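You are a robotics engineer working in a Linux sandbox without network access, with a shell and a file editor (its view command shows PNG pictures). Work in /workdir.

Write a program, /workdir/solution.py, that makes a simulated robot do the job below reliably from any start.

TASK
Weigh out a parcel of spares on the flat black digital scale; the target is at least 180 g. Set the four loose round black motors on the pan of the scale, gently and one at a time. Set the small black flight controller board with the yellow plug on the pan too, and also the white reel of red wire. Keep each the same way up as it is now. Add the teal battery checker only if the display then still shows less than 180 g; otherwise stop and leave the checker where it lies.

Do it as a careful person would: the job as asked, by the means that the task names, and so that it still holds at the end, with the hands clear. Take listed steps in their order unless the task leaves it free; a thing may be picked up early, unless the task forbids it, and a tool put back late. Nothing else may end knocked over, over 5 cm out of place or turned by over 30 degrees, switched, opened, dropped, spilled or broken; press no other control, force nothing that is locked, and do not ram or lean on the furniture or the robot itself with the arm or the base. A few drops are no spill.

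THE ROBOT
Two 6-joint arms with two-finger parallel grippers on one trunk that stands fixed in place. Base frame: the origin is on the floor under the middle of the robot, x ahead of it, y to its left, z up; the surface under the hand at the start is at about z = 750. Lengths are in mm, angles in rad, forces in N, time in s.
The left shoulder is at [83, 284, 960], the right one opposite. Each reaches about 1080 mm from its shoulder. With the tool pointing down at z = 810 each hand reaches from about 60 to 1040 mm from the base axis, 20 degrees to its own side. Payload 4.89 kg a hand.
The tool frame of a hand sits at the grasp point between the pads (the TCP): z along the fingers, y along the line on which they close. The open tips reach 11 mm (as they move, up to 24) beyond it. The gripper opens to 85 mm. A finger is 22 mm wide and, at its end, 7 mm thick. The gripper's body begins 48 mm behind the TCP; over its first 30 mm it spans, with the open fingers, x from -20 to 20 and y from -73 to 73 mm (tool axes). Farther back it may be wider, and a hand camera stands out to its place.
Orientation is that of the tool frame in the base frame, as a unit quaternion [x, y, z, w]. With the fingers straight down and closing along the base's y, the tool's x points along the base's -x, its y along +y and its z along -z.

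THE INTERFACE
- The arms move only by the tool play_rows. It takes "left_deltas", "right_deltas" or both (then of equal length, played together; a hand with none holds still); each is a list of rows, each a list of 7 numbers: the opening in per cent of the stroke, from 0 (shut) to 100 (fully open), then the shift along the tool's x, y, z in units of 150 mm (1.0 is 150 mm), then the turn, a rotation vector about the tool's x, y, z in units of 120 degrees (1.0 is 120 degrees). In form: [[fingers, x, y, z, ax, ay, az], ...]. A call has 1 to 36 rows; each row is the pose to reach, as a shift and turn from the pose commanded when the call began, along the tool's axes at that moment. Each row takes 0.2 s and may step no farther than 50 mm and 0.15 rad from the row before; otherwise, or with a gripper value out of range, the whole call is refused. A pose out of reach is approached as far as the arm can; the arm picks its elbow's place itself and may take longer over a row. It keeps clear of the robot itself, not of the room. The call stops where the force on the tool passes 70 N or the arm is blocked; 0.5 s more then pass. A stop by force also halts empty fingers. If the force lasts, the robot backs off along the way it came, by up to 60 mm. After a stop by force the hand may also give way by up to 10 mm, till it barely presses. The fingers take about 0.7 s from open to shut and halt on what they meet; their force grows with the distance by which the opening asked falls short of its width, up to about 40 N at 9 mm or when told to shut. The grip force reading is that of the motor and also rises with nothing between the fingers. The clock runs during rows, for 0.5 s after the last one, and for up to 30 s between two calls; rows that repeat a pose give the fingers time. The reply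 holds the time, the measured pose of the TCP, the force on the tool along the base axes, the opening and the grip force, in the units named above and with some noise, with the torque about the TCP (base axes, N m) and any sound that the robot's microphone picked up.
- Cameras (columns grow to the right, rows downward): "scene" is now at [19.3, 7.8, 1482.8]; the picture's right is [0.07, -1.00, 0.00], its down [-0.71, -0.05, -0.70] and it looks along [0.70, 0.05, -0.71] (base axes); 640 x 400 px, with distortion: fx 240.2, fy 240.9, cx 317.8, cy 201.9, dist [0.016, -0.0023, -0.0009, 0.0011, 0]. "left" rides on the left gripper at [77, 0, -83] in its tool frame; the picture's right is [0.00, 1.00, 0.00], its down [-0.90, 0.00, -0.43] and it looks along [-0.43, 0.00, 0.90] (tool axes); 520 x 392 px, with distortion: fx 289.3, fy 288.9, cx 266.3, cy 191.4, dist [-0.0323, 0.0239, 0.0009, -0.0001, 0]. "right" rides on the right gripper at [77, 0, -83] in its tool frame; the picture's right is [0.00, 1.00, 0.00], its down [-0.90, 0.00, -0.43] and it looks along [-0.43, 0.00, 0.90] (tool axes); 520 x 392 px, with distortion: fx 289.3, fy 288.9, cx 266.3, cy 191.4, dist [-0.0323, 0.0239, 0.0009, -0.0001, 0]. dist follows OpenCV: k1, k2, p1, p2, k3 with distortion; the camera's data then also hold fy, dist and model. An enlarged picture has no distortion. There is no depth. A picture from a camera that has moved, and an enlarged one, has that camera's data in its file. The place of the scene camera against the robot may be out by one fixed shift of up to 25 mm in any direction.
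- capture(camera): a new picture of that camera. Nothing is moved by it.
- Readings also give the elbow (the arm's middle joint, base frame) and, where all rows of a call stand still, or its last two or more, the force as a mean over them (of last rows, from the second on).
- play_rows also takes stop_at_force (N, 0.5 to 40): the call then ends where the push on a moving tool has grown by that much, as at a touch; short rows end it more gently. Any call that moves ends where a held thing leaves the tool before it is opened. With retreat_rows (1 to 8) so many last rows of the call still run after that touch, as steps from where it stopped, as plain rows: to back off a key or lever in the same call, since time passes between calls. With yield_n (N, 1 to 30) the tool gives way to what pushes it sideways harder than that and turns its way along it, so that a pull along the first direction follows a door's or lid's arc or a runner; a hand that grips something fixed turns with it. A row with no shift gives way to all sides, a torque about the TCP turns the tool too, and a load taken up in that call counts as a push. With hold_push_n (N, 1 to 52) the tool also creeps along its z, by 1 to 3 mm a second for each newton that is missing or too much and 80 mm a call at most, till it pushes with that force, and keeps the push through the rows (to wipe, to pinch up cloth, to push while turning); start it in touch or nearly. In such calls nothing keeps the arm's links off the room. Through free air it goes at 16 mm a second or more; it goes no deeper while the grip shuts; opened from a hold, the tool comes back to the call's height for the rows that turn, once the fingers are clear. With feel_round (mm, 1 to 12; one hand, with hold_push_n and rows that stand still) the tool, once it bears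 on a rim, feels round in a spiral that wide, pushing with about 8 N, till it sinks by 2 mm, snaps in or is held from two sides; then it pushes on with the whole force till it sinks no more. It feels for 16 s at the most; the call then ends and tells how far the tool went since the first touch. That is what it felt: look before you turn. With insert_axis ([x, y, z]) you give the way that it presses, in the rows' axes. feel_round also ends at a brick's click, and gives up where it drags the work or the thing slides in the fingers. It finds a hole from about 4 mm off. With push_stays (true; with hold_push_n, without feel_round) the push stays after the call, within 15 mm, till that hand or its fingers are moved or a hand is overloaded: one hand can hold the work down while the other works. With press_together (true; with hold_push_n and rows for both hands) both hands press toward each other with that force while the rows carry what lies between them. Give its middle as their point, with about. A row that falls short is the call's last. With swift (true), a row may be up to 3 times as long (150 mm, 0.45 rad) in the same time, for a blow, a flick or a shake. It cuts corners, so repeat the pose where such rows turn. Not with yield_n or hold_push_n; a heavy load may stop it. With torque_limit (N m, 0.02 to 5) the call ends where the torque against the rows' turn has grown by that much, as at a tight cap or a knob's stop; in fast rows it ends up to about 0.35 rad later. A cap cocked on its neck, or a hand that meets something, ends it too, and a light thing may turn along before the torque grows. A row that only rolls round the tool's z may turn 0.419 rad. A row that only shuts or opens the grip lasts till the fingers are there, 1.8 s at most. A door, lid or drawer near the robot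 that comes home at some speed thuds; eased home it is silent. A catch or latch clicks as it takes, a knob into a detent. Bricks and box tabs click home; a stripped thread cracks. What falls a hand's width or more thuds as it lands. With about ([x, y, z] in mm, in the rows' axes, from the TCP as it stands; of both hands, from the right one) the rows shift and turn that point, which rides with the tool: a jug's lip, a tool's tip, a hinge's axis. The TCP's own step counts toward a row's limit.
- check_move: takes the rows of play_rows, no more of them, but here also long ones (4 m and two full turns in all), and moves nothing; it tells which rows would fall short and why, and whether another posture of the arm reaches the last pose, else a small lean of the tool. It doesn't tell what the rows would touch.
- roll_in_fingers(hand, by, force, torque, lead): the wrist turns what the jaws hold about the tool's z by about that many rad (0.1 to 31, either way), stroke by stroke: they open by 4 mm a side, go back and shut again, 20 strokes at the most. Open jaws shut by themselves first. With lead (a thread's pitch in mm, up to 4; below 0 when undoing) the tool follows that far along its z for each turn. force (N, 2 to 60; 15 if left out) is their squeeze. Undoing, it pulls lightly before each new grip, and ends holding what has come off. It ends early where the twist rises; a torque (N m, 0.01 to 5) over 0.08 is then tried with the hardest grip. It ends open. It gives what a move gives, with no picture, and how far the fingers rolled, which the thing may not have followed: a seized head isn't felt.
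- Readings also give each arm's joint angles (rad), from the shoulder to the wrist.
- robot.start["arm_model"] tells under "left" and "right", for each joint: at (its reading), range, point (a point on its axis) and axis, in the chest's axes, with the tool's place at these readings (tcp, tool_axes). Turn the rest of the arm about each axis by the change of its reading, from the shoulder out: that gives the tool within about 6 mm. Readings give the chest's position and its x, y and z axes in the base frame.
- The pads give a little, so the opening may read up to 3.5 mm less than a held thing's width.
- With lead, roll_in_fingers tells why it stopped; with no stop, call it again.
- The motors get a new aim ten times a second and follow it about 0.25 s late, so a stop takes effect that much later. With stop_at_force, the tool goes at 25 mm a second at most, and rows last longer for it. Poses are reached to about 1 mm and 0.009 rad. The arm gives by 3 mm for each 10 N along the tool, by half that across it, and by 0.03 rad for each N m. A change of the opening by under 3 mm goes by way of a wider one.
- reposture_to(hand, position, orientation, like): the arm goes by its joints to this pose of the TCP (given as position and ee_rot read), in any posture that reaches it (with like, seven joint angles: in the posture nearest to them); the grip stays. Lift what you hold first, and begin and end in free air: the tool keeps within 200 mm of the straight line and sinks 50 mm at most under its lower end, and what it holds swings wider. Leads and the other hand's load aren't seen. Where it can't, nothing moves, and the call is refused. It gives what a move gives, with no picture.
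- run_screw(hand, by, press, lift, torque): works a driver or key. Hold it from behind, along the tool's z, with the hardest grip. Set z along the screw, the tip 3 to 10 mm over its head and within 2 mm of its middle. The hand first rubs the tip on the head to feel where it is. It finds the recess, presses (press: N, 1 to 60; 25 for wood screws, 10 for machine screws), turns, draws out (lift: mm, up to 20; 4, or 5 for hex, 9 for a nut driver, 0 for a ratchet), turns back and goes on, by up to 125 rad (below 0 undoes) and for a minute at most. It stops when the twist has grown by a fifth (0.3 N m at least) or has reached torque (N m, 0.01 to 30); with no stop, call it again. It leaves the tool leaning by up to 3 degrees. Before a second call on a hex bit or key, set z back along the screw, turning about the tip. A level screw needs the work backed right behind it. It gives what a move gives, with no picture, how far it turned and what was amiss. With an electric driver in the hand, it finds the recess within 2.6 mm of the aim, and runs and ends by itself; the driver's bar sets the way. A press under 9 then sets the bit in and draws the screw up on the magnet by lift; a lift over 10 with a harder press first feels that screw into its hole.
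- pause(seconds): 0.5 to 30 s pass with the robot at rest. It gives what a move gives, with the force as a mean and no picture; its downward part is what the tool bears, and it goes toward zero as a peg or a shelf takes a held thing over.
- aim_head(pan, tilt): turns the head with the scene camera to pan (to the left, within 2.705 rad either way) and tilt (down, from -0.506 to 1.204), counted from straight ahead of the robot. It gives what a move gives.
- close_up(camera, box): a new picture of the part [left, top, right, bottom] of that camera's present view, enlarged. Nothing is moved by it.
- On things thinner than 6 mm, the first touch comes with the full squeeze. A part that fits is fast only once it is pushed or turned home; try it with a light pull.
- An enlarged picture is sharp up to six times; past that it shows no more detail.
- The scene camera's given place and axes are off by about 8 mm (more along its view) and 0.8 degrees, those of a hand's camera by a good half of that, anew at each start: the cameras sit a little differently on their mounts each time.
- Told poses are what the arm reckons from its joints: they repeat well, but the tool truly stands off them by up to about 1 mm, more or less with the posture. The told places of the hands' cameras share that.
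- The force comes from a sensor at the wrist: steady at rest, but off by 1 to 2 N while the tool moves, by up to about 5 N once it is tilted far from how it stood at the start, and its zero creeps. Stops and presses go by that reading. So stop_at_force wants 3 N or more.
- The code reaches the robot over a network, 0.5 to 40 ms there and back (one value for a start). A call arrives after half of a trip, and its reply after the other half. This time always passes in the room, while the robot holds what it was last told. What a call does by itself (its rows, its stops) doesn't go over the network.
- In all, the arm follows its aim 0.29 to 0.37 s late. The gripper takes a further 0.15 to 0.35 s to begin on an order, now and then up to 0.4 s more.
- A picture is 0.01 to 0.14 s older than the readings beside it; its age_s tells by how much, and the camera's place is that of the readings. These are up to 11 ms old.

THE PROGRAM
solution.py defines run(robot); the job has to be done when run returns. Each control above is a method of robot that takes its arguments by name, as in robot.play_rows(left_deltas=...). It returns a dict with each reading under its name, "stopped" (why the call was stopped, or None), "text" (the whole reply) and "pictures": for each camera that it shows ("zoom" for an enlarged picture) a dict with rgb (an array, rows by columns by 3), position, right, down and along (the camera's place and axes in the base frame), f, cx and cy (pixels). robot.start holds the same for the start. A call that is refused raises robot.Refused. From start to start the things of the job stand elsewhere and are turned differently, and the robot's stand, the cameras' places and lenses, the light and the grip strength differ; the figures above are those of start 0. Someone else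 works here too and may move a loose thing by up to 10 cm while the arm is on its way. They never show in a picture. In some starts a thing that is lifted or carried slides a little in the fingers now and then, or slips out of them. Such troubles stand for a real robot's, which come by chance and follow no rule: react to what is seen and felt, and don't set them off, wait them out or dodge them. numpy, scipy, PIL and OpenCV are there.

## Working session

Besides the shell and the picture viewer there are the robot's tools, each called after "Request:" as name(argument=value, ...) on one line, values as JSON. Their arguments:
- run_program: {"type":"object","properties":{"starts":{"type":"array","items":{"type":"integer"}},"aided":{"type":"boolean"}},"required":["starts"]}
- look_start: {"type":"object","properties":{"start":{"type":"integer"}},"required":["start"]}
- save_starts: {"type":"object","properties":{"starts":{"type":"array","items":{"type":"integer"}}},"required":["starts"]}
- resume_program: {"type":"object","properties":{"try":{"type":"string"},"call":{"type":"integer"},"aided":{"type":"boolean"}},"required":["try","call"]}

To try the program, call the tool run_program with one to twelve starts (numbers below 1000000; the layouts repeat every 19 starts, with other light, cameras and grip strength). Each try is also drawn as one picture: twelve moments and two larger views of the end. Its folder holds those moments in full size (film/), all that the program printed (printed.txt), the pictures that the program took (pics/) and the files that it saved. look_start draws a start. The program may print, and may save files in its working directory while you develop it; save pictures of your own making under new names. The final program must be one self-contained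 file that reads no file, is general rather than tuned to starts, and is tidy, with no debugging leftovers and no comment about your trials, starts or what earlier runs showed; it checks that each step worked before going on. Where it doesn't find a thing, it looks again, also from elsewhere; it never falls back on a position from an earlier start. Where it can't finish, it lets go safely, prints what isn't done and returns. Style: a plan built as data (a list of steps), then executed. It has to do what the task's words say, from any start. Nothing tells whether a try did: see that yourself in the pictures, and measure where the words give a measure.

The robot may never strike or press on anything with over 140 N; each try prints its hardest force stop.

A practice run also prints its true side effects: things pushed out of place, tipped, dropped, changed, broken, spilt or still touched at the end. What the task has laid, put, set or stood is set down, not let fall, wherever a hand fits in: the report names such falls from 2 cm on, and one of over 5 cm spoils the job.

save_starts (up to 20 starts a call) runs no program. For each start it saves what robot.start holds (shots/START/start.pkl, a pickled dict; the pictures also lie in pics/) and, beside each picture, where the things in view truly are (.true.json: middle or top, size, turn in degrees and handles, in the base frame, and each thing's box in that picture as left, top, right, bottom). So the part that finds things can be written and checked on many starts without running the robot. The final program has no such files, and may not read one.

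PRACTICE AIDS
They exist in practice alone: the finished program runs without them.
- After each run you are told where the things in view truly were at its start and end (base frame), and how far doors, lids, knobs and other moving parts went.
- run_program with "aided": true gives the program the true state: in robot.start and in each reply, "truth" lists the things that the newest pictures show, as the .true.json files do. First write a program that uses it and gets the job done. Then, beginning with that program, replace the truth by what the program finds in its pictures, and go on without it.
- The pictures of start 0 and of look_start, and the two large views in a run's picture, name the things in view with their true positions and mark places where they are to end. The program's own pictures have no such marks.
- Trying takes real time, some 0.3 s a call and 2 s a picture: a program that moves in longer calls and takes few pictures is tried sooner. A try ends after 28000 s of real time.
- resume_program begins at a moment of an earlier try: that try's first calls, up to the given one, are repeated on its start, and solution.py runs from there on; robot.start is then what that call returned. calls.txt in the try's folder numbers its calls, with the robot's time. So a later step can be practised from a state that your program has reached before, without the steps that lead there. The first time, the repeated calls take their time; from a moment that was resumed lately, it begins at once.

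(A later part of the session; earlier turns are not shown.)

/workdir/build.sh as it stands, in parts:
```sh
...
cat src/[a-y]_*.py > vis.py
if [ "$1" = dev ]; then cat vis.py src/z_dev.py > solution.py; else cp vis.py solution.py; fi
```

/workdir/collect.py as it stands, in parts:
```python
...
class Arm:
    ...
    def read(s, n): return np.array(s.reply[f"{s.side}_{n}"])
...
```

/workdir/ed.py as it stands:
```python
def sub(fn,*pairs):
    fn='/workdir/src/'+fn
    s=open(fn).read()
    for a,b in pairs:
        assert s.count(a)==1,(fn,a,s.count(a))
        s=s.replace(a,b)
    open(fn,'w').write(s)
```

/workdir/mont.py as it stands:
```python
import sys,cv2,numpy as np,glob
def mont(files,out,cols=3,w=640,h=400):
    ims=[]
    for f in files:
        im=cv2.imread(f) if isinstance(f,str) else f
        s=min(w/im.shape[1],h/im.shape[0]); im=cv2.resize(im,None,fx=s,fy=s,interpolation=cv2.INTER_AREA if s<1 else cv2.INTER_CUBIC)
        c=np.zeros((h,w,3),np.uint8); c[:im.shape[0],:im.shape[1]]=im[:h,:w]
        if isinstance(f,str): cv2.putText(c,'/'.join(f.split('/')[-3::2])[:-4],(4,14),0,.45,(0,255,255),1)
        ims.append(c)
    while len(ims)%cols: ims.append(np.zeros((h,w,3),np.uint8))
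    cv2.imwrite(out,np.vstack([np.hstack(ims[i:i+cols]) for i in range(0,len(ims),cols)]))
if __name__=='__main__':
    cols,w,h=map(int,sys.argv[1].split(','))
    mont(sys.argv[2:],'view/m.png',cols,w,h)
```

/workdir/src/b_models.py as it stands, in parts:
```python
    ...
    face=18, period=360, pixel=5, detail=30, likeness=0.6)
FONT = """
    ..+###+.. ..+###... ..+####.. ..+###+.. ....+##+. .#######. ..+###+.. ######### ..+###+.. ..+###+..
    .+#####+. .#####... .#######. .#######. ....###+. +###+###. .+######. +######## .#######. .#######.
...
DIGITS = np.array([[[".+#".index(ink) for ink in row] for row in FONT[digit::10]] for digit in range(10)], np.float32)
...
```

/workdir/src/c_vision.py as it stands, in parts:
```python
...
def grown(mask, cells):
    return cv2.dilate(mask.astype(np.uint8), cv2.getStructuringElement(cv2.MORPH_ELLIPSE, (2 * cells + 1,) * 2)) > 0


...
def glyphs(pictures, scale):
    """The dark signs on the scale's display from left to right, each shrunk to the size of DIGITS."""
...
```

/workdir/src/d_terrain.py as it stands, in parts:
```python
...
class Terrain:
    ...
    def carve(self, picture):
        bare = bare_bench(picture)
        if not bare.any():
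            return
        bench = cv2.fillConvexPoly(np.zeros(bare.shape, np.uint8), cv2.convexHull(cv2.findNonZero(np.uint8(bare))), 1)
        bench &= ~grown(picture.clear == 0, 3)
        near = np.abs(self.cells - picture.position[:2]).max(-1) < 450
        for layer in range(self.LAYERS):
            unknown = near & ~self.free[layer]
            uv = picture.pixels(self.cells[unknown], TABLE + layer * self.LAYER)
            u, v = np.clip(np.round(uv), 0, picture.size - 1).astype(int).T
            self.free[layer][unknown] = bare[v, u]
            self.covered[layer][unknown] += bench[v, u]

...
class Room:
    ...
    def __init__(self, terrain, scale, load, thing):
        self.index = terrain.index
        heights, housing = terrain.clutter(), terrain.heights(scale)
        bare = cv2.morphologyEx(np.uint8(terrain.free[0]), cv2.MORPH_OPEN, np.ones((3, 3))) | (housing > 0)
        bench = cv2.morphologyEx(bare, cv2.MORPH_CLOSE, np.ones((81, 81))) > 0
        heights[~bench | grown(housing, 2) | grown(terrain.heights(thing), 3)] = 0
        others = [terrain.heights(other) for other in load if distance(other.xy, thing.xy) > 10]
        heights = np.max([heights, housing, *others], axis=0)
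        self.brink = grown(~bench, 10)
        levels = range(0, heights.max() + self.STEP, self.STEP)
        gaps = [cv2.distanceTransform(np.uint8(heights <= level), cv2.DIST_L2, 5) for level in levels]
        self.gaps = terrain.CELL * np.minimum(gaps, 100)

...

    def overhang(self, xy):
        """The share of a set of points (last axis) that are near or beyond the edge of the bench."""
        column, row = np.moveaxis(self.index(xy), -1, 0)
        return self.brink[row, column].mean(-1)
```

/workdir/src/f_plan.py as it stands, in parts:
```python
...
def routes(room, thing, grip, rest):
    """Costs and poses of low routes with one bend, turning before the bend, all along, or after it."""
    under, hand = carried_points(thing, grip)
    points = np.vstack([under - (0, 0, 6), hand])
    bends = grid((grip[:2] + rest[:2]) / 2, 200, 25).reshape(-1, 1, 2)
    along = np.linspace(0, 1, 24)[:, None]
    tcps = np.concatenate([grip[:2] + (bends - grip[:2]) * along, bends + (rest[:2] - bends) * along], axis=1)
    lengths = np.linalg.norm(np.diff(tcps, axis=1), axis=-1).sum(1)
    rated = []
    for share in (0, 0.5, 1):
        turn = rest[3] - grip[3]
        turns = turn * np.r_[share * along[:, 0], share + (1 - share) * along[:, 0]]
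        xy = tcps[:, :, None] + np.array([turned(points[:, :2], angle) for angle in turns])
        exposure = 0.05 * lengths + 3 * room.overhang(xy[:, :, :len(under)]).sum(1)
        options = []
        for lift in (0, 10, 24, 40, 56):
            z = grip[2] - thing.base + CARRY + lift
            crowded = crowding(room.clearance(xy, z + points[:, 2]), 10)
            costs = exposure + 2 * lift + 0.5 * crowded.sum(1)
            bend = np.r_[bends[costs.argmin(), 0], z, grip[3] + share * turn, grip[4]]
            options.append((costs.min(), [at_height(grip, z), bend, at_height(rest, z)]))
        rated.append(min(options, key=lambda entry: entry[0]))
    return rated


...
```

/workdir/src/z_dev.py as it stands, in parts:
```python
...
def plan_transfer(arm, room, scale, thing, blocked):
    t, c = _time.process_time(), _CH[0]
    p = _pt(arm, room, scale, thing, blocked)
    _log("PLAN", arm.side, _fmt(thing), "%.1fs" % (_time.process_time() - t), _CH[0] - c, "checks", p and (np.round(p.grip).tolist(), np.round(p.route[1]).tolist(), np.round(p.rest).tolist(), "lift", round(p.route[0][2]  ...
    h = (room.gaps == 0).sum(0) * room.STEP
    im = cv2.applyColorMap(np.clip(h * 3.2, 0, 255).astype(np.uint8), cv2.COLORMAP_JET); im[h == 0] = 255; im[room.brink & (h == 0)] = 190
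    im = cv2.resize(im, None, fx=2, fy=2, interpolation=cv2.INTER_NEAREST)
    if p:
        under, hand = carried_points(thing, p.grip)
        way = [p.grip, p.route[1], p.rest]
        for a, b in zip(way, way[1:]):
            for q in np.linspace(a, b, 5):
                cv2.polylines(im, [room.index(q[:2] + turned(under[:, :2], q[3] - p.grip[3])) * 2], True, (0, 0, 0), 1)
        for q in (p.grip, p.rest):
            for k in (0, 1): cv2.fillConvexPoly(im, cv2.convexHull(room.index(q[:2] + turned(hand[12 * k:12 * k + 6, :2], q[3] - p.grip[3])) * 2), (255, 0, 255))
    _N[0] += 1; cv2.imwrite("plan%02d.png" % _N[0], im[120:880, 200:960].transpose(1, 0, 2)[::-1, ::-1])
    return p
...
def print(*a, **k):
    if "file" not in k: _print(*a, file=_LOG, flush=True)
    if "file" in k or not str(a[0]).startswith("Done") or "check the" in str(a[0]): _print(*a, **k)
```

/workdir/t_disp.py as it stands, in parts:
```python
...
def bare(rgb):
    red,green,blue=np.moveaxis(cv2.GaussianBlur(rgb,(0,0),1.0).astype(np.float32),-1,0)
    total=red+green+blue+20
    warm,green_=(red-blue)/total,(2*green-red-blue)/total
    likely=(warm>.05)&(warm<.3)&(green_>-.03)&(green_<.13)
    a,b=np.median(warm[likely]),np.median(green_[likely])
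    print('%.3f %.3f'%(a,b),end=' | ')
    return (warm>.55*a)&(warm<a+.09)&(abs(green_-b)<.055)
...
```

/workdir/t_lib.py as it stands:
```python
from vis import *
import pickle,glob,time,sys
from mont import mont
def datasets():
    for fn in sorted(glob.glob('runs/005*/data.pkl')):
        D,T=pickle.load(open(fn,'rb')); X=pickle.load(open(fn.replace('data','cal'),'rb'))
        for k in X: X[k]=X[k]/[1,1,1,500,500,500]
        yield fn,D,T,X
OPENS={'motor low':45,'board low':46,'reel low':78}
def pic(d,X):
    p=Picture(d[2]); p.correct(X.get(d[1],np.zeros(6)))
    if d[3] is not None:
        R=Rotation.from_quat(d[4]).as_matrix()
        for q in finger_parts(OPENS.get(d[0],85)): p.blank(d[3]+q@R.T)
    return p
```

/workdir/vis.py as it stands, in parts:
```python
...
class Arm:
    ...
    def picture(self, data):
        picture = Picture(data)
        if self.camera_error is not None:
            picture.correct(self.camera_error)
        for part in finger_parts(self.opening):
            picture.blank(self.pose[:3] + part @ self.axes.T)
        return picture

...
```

Request:
run_program(starts=[3,15,5])

```text
start 3: the program ran to its end; ended at 456 s after 301 calls; force stops 0; side effects: none; picture: runs/008_start3/film.png
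truly, at the start (base frame, mm): wire reel middle [361.0, -376.0, 764.0], turned 16.0 degrees; digital scale pan top [590.0, 165.0, 768.0], turned 0.0 degrees; flight controller board middle [1009.0, 120.0, 754.0], turned -158.0 degrees; spare motor middle [310.0, 172.0, 752.0], turned -6.0 degrees; power supply switch middle [809.0, -339.0, 866.0], turned to -18.0 degrees (shut -18.0, open 18.0); voltage dial middle [776.0, -339.0, 786.0], turned to -100.0 degrees (shut -100.0, open 100.0); red battery wire middle [679.0, -324.0, 758.0]; black battery wire middle [678.0, -313.0, 758.0]; blue pack's plug middle [723.0, -316.0, 754.0], turned -87.0 degrees; red battery wire middle [678.0, -275.0, 758.0]; pitch stick middle [639.0, -184.0, 804.0], turned to 0.0 degrees (shut -25.0, open 25.0); bench power supply middle [848.0, -340.0, 802.0], turned -91.0 degrees; black battery wire middle [679.0, -265.0, 758.0]; test lead socket middle [663.0, -355.0, 754.0], turned -90.0 degrees; battery pack middle [608.0, -322.0, 766.0], turned 3.0 degrees; red pack's plug middle [723.0, -273.0, 754.0], turned -94.0 degrees
truly, at the end (base frame, mm): wire reel middle [629.0, 128.0, 782.0], turned -44.0 degrees; digital scale pan top [590.0, 165.0, 768.0], turned 0.0 degrees; flight controller board middle [556.0, 173.0, 772.0], turned 140.0 degrees; spare motor middle [647.0, 219.0, 770.0], turned 28.0 degrees; spare motor middle [533.0, 219.0, 770.0], turned -4.0 degrees; spare motor middle [608.0, 219.0, 770.0], turned -12.0 degrees; spare motor middle [572.0, 219.0, 770.0], turned -6.0 degrees; flux brush middle [575.0, -476.0, 758.0], turned 88.0 degrees; battery pack middle [608.0, -322.0, 766.0], turned 3.0 degrees; spare motor's bell middle [533.0, 219.0, 780.0], turned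 to -0.0 degrees (shut 0.0, open 360.0); speed controller board middle [650.0, -510.0, 753.0], turned -82.0 degrees; battery checker middle [350.0, -190.0, 761.0], turned -90.0 degrees; spare motor's bell middle [572.0, 219.0, 780.0], turned to 0.0 degrees (shut 0.0, open 360.0); battery pack middle [610.0, -265.0, 764.0], turned -4.0 degrees; blue prop nut middle [701.0, 398.0, 789.0], turned -90.0 degrees; yellow propeller middle [697.0, 410.0, 784.0], turned -90.0 degrees
truly, parts that move: power supply switch turns from -18 (shut) to 18 (open) degrees: -18 at the start, -18 to -18 on the way, -18 at the end; voltage dial turns from -100 (shut) to 100 (open) degrees: -100 at the start, -100 to -100 on the way, -100 at the end; pitch stick turns from -25 (shut) to 25 (open) degrees: 0 at the start, 0 to 0 on the way, 0 at the end; spare motor's bell turns from 0 (shut) to 360 (open) degrees: 0 at the start, 0 to 0.1 on the way, -0 at the end; rear right motor turns from 0 (shut) to 360 (open) degrees: -0 at the start, -0 to -0 on the way, -0 at the end; digital scale tare button slides from 0 (shut) to 2 (open) mm: -0 at the start, -0 to -0 on the way, -0 at the end; front right motor turns from 0 (shut) to 360 (open) degrees: -0 at the start, -0 to -0 on the way, -0 at the end; throttle stick turns from -25 (shut) to 25 (open) degrees: -25 at the start, -25 to -25 on the way, -25 at the end
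Done: check the parcel; 228 g.

start 15: the program ran to its end; ended at 456 s after 295 calls; force stops 0; side effects: none; picture: runs/008_start15/film.png
truly, at the start (base frame, mm): wire reel middle [322.0, -407.0, 764.0], turned 17.0 degrees; digital scale pan top [490.0, 115.0, 768.0], turned 0.0 degrees; flight controller board middle [916.0, 186.0, 754.0], turned -91.0 degrees; spare motor middle [326.0, -106.0, 752.0], turned 162.0 degrees; spare motor middle [245.0, -21.0, 752.0], turned 83.0 degrees; spare motor middle [252.0, 21.0, 752.0], turned 123.0 degrees; spare motor middle [243.0, 66.0, 752.0], turned -78.0 degrees; pitch stick middle [539.0, -234.0, 804.0], turned to 0.0 degrees (shut -25.0, open 25.0); radio power switch middle [509.0, -193.0, 799.0], turned to -18.0 degrees (shut -18.0, open 18.0); throttle stick middle [521.0, -148.0, 802.0], turned to -25.0 degrees (shut -25.0, open 25.0); pitch stick gimbal middle [539.0, -234.0, 786.0], turned to -0.0 degrees (shut -22.0, open 22.0); throttle stick gimbal middle [529.0, -147.0, 786.0], turned to -0.0 degrees (shut -22.0, open 22.0); radio controller middle [546.0, -189.0, 769.0], turned -84.0 degrees; battery pack middle [510.0, -315.0, 764.0], turned -4.0 degrees; green prop nut middle [665.0, 231.0, 789.0], turned -90.0 degrees; pink propeller middle [649.0, 230.0, 784.0], turned -90.0 degrees
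truly, at the end (base frame, mm): wire reel middle [528.0, 78.0, 782.0], turned -13.0 degrees; digital scale pan top [490.0, 115.0, 768.0], turned 0.0 degrees; flight controller board middle [459.0, 121.0, 772.0], turned 144.0 degrees; spare motor middle [472.0, 168.0, 770.0], turned 162.0 degrees; spare motor middle [433.0, 168.0, 770.0], turned 53.0 degrees; spare motor middle [547.0, 168.0, 770.0], turned 123.0 degrees; spare motor middle [508.0, 169.0, 770.0], turned -78.0 degrees; battery pack middle [508.0, -372.0, 766.0], turned 3.0 degrees; flux brush middle [475.0, -526.0, 758.0], turned 88.0 degrees; battery pack middle [510.0, -315.0, 764.0], turned -4.0 degrees; test lead socket middle [563.0, -405.0, 754.0], turned -90.0 degrees; blue prop nut middle [601.0, 348.0, 789.0], turned -90.0 degrees; speed controller board middle [550.0, -560.0, 753.0], turned -82.0 degrees; red battery wire middle [579.0, -374.0, 758.0]; yellow propeller middle [597.0, 360.0, 784.0], turned -90.0 degrees; power board middle [585.0, -490.0, 753.0], turned -102.0 degrees
truly, parts that move: pitch stick turns from -25 (shut) to 25 (open) degrees: 0 at the start, 0 to 0 on the way, 0 at the end; radio power switch turns from -18 (shut) to 18 (open) degrees: -18 at the start, -18 to -18 on the way, -18 at the end; throttle stick turns from -25 (shut) to 25 (open) degrees: -25 at the start, -25 to -25 on the way, -25 at the end; pitch stick gimbal turns from -22 (shut) to 22 (open) degrees: -0 at the start, -0 to -0 on the way, -0 at the end; throttle stick gimbal turns from -22 (shut) to 22 (open) degrees: -0 at the start, -0 to -0 on the way, -0 at the end; charger start key slides from 0 (shut) to 2 (open) mm: -0 at the start, -0 to -0 on the way, -0 at the end; digital scale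 tare button slides from 0 (shut) to 2 (open) mm: -0 at the start, -0 to -0 on the way, -0 at the end; front right motor turns from 0 (shut) to 360 (open) degrees: -0 at the start, -0 to -0 on the way, -0 at the end
Done: check the parcel; 227 g.

start 5: the program ran to its end; ended at 470 s after 279 calls; force stops 0; side effects: none; picture: runs/008_start5/film.png
truly, at the start (base frame, mm): wire reel middle [295.0, -266.0, 764.0], turned 172.0 degrees; digital scale pan top [540.0, 165.0, 768.0], turned 0.0 degrees; flight controller board middle [892.0, 69.0, 754.0], turned -101.0 degrees; spare motor middle [438.0, -2.0, 752.0], turned 73.0 degrees; spare motor middle [368.0, 33.0, 752.0], turned 178.0 degrees; spare motor middle [305.0, 69.0, 752.0], turned 87.0 degrees; spare motor middle [320.0, 252.0, 752.0], turned 122.0 degrees; front battery strap middle [746.0, 382.0, 796.0], turned to 0.0 degrees (shut -20.0, open 20.0); blue prop nut middle [651.0, 398.0, 789.0], turned -90.0 degrees; throttle stick middle [571.0, -98.0, 802.0], turned to -25.0 degrees (shut -25.0, open 25.0); green prop nut middle [715.0, 281.0, 789.0], turned -90.0 degrees; yellow propeller middle [647.0, 410.0, 784.0], turned -90.0 degrees; pitch stick middle [589.0, -184.0, 804.0], turned to 0.0 degrees (shut -25.0, open 25.0); pink propeller middle [699.0, 280.0, 784.0], turned -90.0 degrees; rear battery strap middle [749.0, 420.0, 786.0], turned to 0.0 degrees (shut -20.0, open 20.0); rear right motor middle [651.0, 398.0, 772.0], turned to -0.0 degrees (shut 0.0, open 360.0)
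truly, at the end (base frame, mm): wire reel middle [503.0, 128.0, 782.0], turned 172.0 degrees; digital scale pan top [540.0, 165.0, 768.0], turned 0.0 degrees; flight controller board middle [572.0, 170.0, 772.0], turned -39.0 degrees; spare motor middle [597.0, 217.0, 770.0], turned 76.0 degrees; spare motor middle [558.0, 218.0, 770.0], turned 178.0 degrees; spare motor middle [522.0, 218.0, 770.0], turned 93.0 degrees; spare motor middle [483.0, 218.0, 770.0], turned 132.0 degrees; flux brush middle [525.0, -476.0, 758.0], turned 88.0 degrees; battery pack middle [558.0, -322.0, 766.0], turned 3.0 degrees; speed controller board middle [600.0, -510.0, 753.0], turned -82.0 degrees; spare motor's bell middle [483.0, 218.0, 780.0], turned to -0.0 degrees (shut 0.0, open 360.0); blue prop nut middle [651.0, 398.0, 789.0], turned -90.0 degrees; yellow propeller middle [647.0, 410.0, 784.0], turned -90.0 degrees; battery pack middle [560.0, -265.0, 764.0], turned -4.0 degrees; test lead socket middle [613.0, -355.0, 754.0], turned -90.0 degrees; spare motor's bell middle [522.0, 218.0, 780.0], turned to -0.0 degrees (shut 0.0, open 360.0)
truly, parts that move: front battery strap turns from -20 (shut) to 20 (open) degrees: 0 at the start, 0 to 0 on the way, 0 at the end; throttle stick turns from -25 (shut) to 25 (open) degrees: -25 at the start, -25 to -25 on the way, -25 at the end; pitch stick turns from -25 (shut) to 25 (open) degrees: 0 at the start, 0 to 0 on the way, 0 at the end; rear battery strap turns from -20 (shut) to 20 (open) degrees: 0 at the start, 0 to 0 on the way, 0 at the end; rear right motor turns from 0 (shut) to 360 (open) degrees: -0 at the start, -0 to -0 on the way, -0 at the end; throttle stick gimbal turns from -22 (shut) to 22 (open) degrees: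 -0 at the start, -0 to -0 on the way, -0 at the end; pitch stick gimbal turns from -22 (shut) to 22 (open) degrees: -0 at the start, -0 to -0 on the way, -0 at the end; spare motor's bell turns from 0 (shut) to 360 (open) degrees: 0 at the start, -0.1 to 0 on the way, -0 at the end
Trouble (set motor 3 of 4 on the pan): the fingers shut to 0 mm, which is not the motor.
Done: check the parcel; 227 g.
```

```bash
cd /workdir && cat > sumlog.sh <<'E'
for d in "$@"; do echo "== $d"; grep -E "PLAN|Trouble|MARG|display |Not done" $d/log.txt | grep -v "^Done" | grep -vE "PLAN .* 2 checks .*, 0.0\], 'lift', 34\)" | sed 's/\.0\b//g' | cut -c1-190; grep WEIGH $d/log.txt | tail -1| sed 's/\.0\b//g' | cut -c1-250; done
E
sh sumlog.sh runs/008_*; python3 mont.py 4,440,440 runs/008_start3/plan0[1456].png runs/008_start15/plan0[1256].png runs/008_start5/plan0[1567].png
```

```text
== runs/008_start15
PLAN left fligh(921.7,174.5,y136,s0.71) 1.2s 2 checks ([922, 172, 774, -89, 0], [482, 148, 832, 27, 0], [442, 124, 792, 142, 0], 'lift', 58)
PLAN right wire (323.2,-407.4,y0,s0.90) 1.9s 40 checks ([325, -407, 773, 0, 15], [428, -40, 807, -30, 15], [531, 77, 791, -30, 15], 'lift', 34)
WEIGH 227 scale(492,97,y0,s0.76) [('motor', [56, 72], 0.58), ('motor', [-58, 70], 0.57), ('motor', [17, 72], 0.55), ('motor', [-20, 71], 0.54), ('fligh', [-44, 25], 0.72), ('wire ', [38, -18], 0.89)]
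== runs/008_start3
PLAN left fligh(1003.3,110.7,y68,s0.74) 1.4s 49 checks ([1002, 113, 776, 113, 35], [599, 169, 866, 113, 35], [546, 176, 794, 52, 35], 'lift', 90)
WEIGH 228 scale(589.3,148.7,y0,s0.78) [('motor', [-56, 71], 0.62), ('motor', [-18, 71], 0.58), ('motor', [18, 71], 0.54), ('motor', [57, 71], 0.52), ('fligh', [-45, 28], 0.77), ('wire ', [39, -19], 0.88)]
== runs/008_start5
Trouble (set motor 3 of 4 on the pan): the fingers shut to 0 mm, which is not the motor.
PLAN left fligh(898,57.7,y125,s0.81) 1.3s 9 checks ([901, 57, 776, -10, -15], [745, 90, 820, 52, -15], [588, 172, 794, 52, -15], 'lift', 44)
PLAN right wire (293,-266.2,y0,s0.89) 1.7s 2 checks ([293, -266, 771, -80, 0], [347, -269, 815, -80, 0], [502, 127, 789, -80, 0], 'lift', 44)
WEIGH 227 scale(539,147,y0,s0.77) [('motor', [-57, 69], 0.61), ('motor', [-19, 70], 0.55), ('motor', [17, 71], 0.5), ('motor', [56, 69], 0.5), ('fligh', [45, 22], 0.8), ('wire ', [-37, -20], 0.91)]
```

View /workdir/view/m.png

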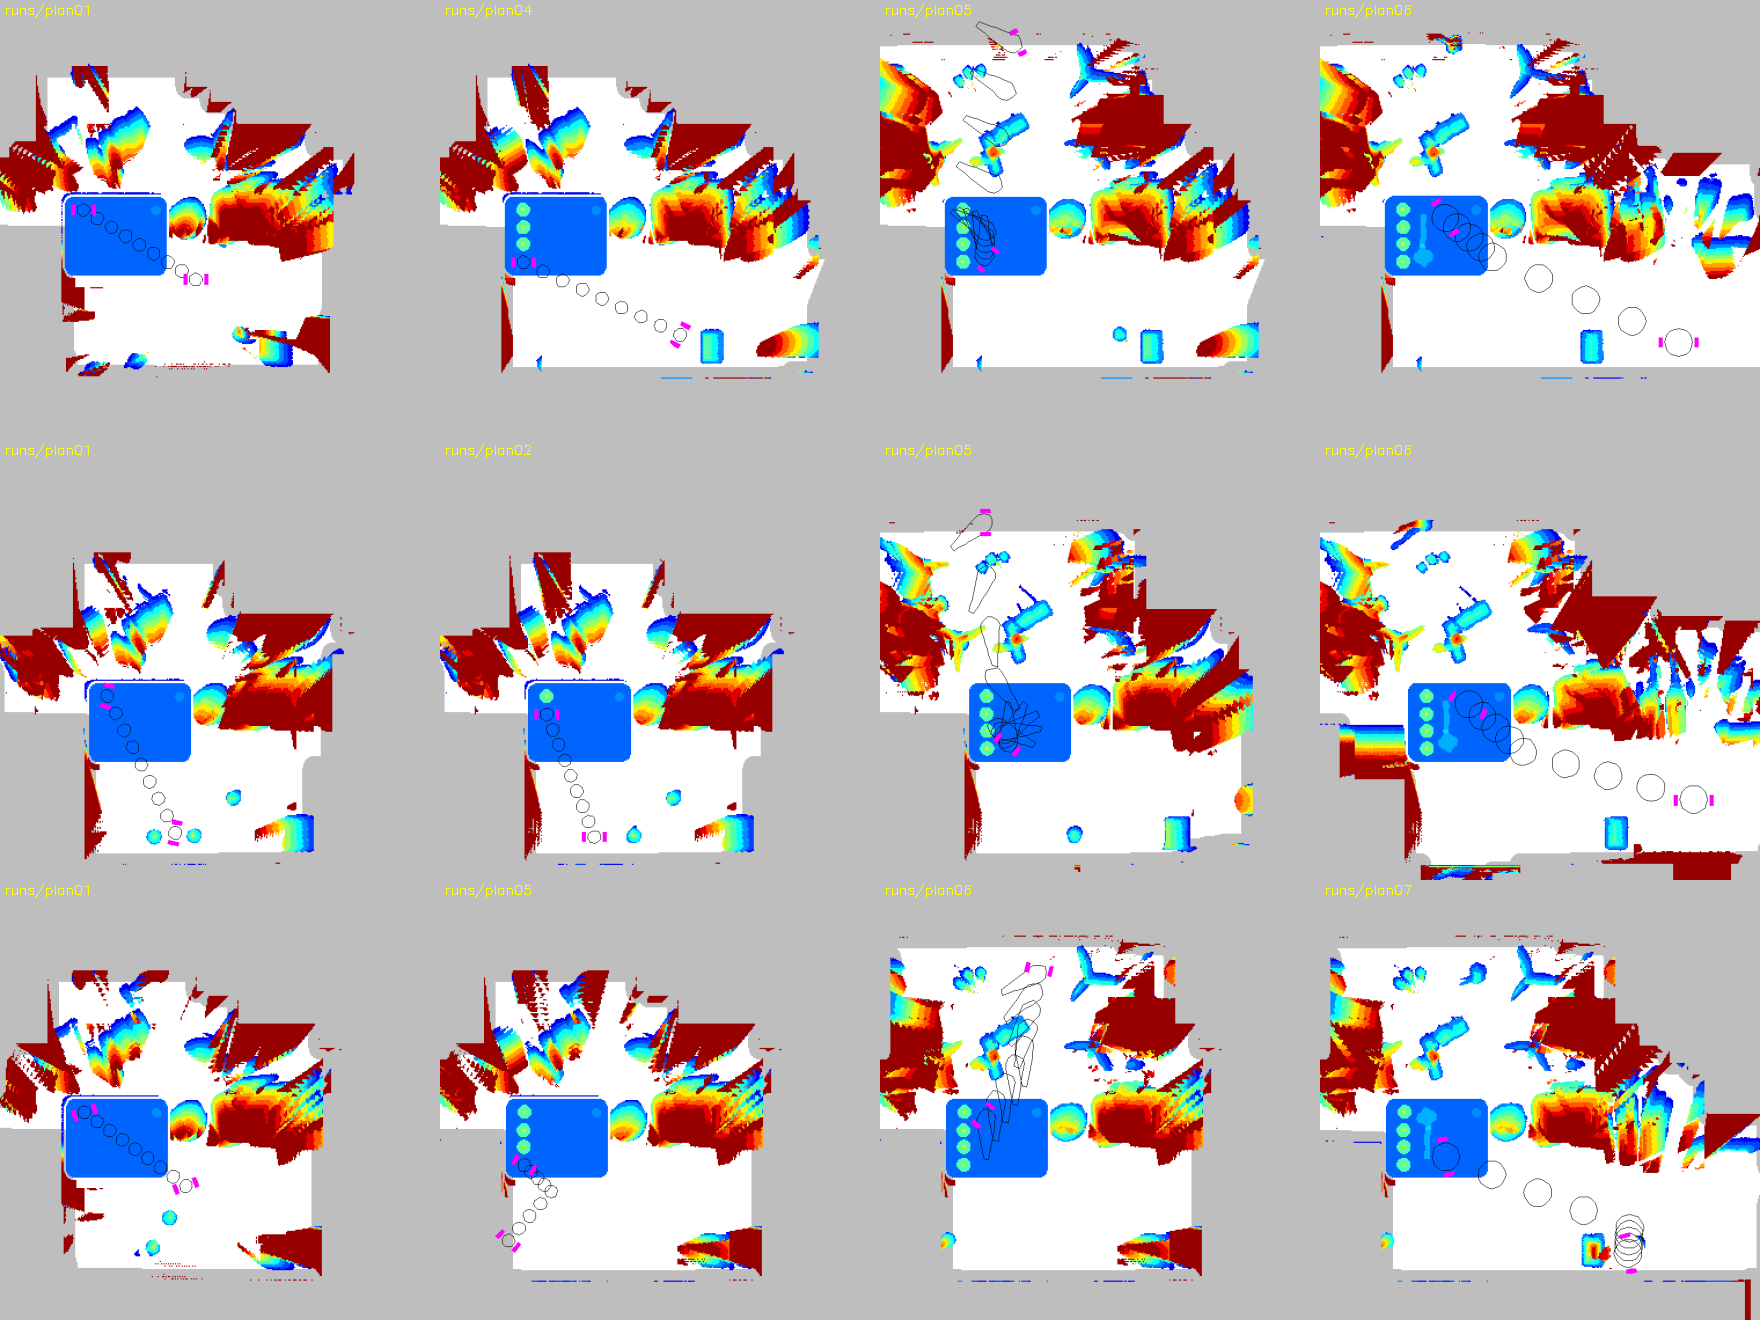

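```bash
cd /workdir && python3 mont.py 4,440,330 $(ls runs/008_start3/pics/*zoom.png | tail -2) $(ls runs/008_start5/pics/*zoom.png | tail -2); grep -E "WEIGH" runs/008_start3/log.txt | cut -c1-10 | tr '\n' ' '; grep -E "TOUCH" runs/008_start{3,5}/log.txt | cut -d: -f2 | cut -c1-130; grep -B7 -A12 Trouble runs/008_start5/log.txt | grep -v "^--" | cut -c1-150
```

```text
WEIGH 0 sc WEIGH 31 s WEIGH 62 s WEIGH 93 s WEIGH 124  WEIGH 137  WEIGH 228  WEIGH 228    play l t101 [646.3, 219.3, 790.5, 0.0, 0.0] [646.0, 219.3, 796.7] w 27.6 F [-0.3, 0.1, 0.5] TOUCH 
  play l t161 [608.0, 218.7, 790.5, 0.0, 0.0] [607.4, 218.8, 796.9] w 28.0 F [-0.1, 0.2, 1.0] TOUCH 
  play l t200 [571.3, 219.0, 790.5, 20.0, 0.0] [571.0, 219.0, 796.7] w 27.6 F [0.8, 0.5, 0.6] TOUCH 
  play l t249 [532.7, 219.0, 790.5, 0.0, 0.0] [532.9, 219.2, 796.5] w 28.0 F [-0.5, 0.5, 0.1] TOUCH 
  play l t336 [1001.3, 111.5, 770.1, 112.7, 35.0] [1001.1, 111.6, 774.0] w 48.6 F [-0.6, 2.4, 2.8] TOUCH 
  play l t356 [545.7, 176.1, 788.2, 52.0, 35.0] [545.5, 176.0, 794.8] w 31.5 F [-0.8, 0.3, 2.2] TOUCH 
  play r t432 [629.0, 128.7, 782.8, -60.0, 0.0] [629.3, 128.3, 788.0] w 59.5 F [0.1, 0.8, 1.0] TOUCH 
  play l t101 [597.7, 217.3, 790.5, 20.0, 0.0] [597.9, 217.1, 800.3] w 27.5 F [0.2, -0.1, 0.6] TOUCH 
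  play l t102 [597.7, 217.3, 790.5, 20.0, 0.0] [597.9, 217.1, 800.3] w 27.5 F [0.0, -0.2, 0.5] TOUCH 
  play l t141 [559.0, 218.0, 790.5, -20.0, 0.0] [558.4, 218.1, 796.9] w 28.0 F [0.3, 0.3, 0.7] TOUCH 
  play l t224 [522.3, 217.7, 790.5, -20.0, 0.0] [521.9, 217.6, 796.3] w 27.5 F [-0.1, 0.1, 0.9] TOUCH 
  play l t275 [483.7, 217.3, 790.5, -30.0, 0.0] [483.7, 217.4, 796.8] w 28.0 F [-0.2, 0.4, 1.3] TOUCH 
  play l t349 [901.6, 57.3, 770.1, -10.0, -15.0] [901.3, 57.3, 774.1] w 49.2 F [0.0, -0.5, 1.7] TOUCH 
  play l t365 [587.9, 172.2, 788.1, 52.0, -15.0] [587.6, 172.4, 795.9] w 31.5 F [-0.5, 0.2, 0.9] TOUCH 
  play r t445 [501.7, 127.4, 782.8, -80.0, 0.0] [502.3, 128.3, 788.6] w 59.5 F [-0.2, -0.1, 0.2] TOUCH 
PLAN left motor(305.4,68.5,y7,s0.53) 1.8s 2 checks ([305.0, 68.0, 778.0, 0.0, 0.0], [414.0, 143.0, 812.0, 0.0, 0.0], [522.0, 218.0, 796.0, 0.0, 0.0], 
  play l t184 [305.3, 68.5, 823.5, 0.0, 0.0] [304.7, 68.5, 823.7] w 44.5 F [-0.1, -0.1, 0.5]  
 low motor(305.4,68.5,y7,s0.53) motor(305.7,68.8,y7,s0.52)
  play l t186 [305.7, 68.8, 823.5, 0.0, 0.0] [305.9, 68.5, 823.8] w 44.5 F [0.0, 0.3, 0.7]  
  play l t188 [305.7, 68.8, 778.5, 0.0, 0.0] [305.6, 69.2, 778.8] w 44.5 F [0.0, 0.6, 0.5]  
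  play l t191 [305.7, 68.8, 778.5, 0.0, 0.0] [305.6, 69.1, 778.1] w 0.0 F [0.5, 0.3, 0.1]  
  play l t193 [305.7, 68.8, 778.5, 0.0, 0.0] [305.6, 69.1, 778.1] w 44.0 F [0.0, 0.5, 0.1]  
Trouble (set motor 3 of 4 on the pan): the fingers shut to 0 mm, which is not the motor.
  play l t195 [305.7, 68.8, 920.0, 0.0, 0.0] [305.0, 69.5, 920.2] w 44.0 F [-0.1, 0.0, 0.2]  
  play l t197 [296.9, 68.5, 938.9, 0.0, 0.0] [296.6, 68.6, 939.1] w 85.2 F [0.1, -0.1, -0.2]  
 search motor(376.7,49.3,y12,s0.50)
  play l t200 [368.2, 49.3, 938.9, 0.0, 0.0] [368.4, 49.4, 939.0] w 85.2 F [-1.0, 0.2, 0.0]  
 search motor(377.3,49.3,y13,s0.52)
PLAN left motor(377.3,49.3,y13,s0.52) 1.7s 2 checks ([377.0, 49.0, 778.0, -20.0, 0.0], [450.0, 133.0, 812.0, -20.0, 0.0], [522.0, 218.0, 796.0, -20.0,
  play l t207 [377.3, 49.3, 823.5, -20.0, 0.0] [376.6, 49.3, 823.6] w 44.0 F [-0.4, -0.2, 0.3]  
 low motor(377.3,49.3,y13,s0.52) motor(377.5,49.3,y12,s0.52)
  play l t209 [377.5, 49.3, 823.5, -20.0, 0.0] [376.7, 49.3, 823.7] w 44.0 F [-0.3, -0.1, 0.3]  
  play l t211 [377.5, 49.3, 778.5, -20.0, 0.0] [377.1, 49.5, 778.2] w 44.0 F [-0.1, 0.1, 0.4]  
  play l t213 [377.5, 49.3, 778.5, -20.0, 0.0] [377.1, 49.4, 778.4] w 27.5 F [0.1, 0.0, 0.6]  
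  play l t215 [377.5, 49.3, 812.5, -20.0, 0.0] [377.6, 49.2, 812.6] w 27.5 F [0.2, -0.2, -0.2]  
```

View /workdir/view/m.png

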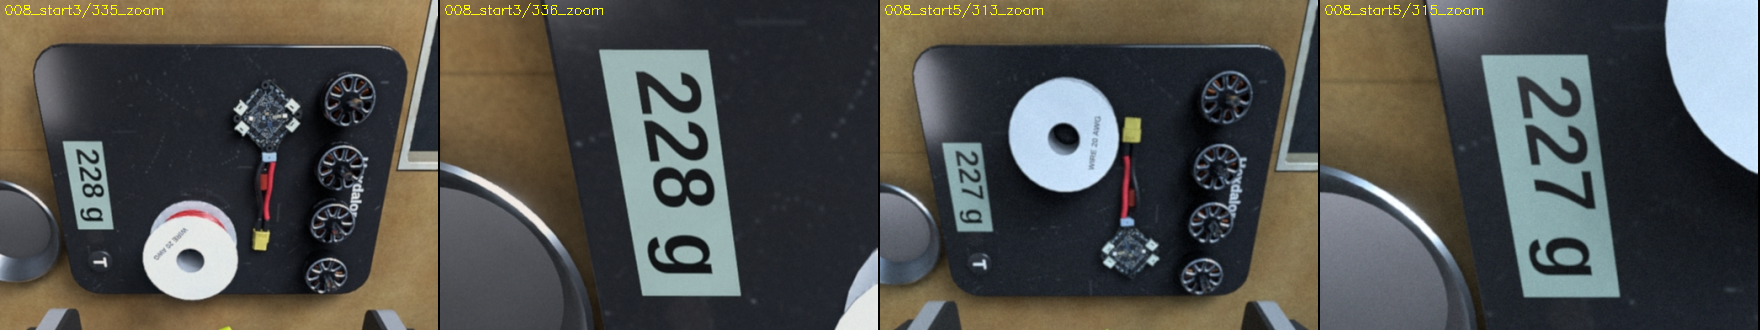

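```bash
cd /workdir && cat > t_font.py <<'E'
from t_lib import *
import re
G={}
for f in glob.glob('runs/*/glyphs.pkl'):
    with open(f,'rb') as h:
        while True:
            try: r,g=pickle.load(h)
            except EOFError: break
            if r is not None:
                for c,s in zip(str(r),g): G.setdefault(int(c),[]).append(s)
print({k:len(v) for k,v in sorted(G.items())})
T=[np.mean(G[d],0) if d in G else DIGITS[d]/2 for d in range(10)]
t=''.join('    '+' '.join(''.join('.+#'[int(v>.3)+int(v>.68)] for v in T[d][r]) for d in range(10))+'\n' for r in range(12))
print(t)
s=open('src/b_models.py').read()
s=re.sub(r'FONT = """\n.*?"""','FONT = """\n'+t+'"""',s,flags=re.S); open('src/b_models.py','w').write(s)
E
python3 t_font.py; python3 - <<'E'
from ed import sub
sub('d_terrain.py',
('''        bench = cv2.fillConvexPoly(np.zeros(bare.shape, np.uint8), cv2.convexHull(cv2.findNonZero(np.uint8(bare))), 1)
        bench &= ~grown(picture.clear == 0, 3)
''','''        hull = cv2.fillConvexPoly(np.zeros(bare.shape, np.uint8), cv2.convexHull(cv2.findNonZero(np.uint8(bare))), 1)
        bench = ~grown(hull & picture.clear == 0, 14)
'''),
('''        self.brink = grown(~bench, 10)
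''','''        self.hazards = 2 * grown(~bench, 10) + grown(heights > housing, 2)
'''),
('''    def overhang(self, xy):
        """The share of a set of points (last axis) that are near or beyond the edge of the bench."""''','''    def hazard(self, xy):
        """How bad a slip would be for a set of points (last axis): over clutter, or near the edge of the bench."""'''),
("self.brink[row","self.hazards[row"))
sub('f_plan.py',("3 * room.overhang(","3 * room.hazard("))
sub('z_dev.py',("room.brink & (h == 0)","(room.hazards > 1) & (h == 0)"))
E
sh build.sh dev && python3 -c "import solution" && rm -f log.txt
```

```text
{0: 4, 1: 14, 2: 24, 3: 14, 4: 4, 6: 4, 7: 11, 8: 2, 9: 4}
    ..+###+.. ..+###... ..+####.. ..+####.. ....+##+. .#######. ..+####.. ######### ..#####.. ..+###+..
    .######+. .#####... .#######. .#######. ....###+. +###+###. .+######. +######## .###+###. .#######.
    .##...##. +#+###... +##...##+ +##...##+ ...+###+. +##...... .##+..##. ......##+ +##...##+ +##...##.
    +##...##+ +..+##... .++...##+ ......##+ ...#+##+. +##...... +##...... .....+##. +##...##+ ###...##+
    +##...##+ ...+##... ......##+ .....+##. ..##.##+. +##+##+.. +#+.+++.. ....+##.. .##+.+##. ###...###
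    ##+...##+ ...+##... .....###. ...####.. .+#+.##+. ########. ########. ....##+.. ..#####.. +##...###
    ##+...##+ ...+##... ...+###.. ...+###+. .#+..##+. +++...##+ ###+.+##+ ...+##... .##++###. .########
    +##...##+ ...+##... ..+##+... ......##+ ##+..##+. ......+## +##...### ...##+... ###...### ..+##++##
    +##...##+ ...+##... .+##+.... .+....+## ######### ......+## +##...+## ..+##.... ##+...+## ......##+
    .##...##. ...+##... .##+..... ###...### +++++###+ ##+...##+ .##+..##+ ..+##.... ###...### .##..+##.
    .+#####+. +#######+ ######### .#######+ .....##+. +#######. .+######. ..###.... +###+###+ .######+.
    ..+###+.. +#######+ ######### ..#####.. .....##+. ..####+.. ..+####.. ..###.... ..#####.. ..####+..
```

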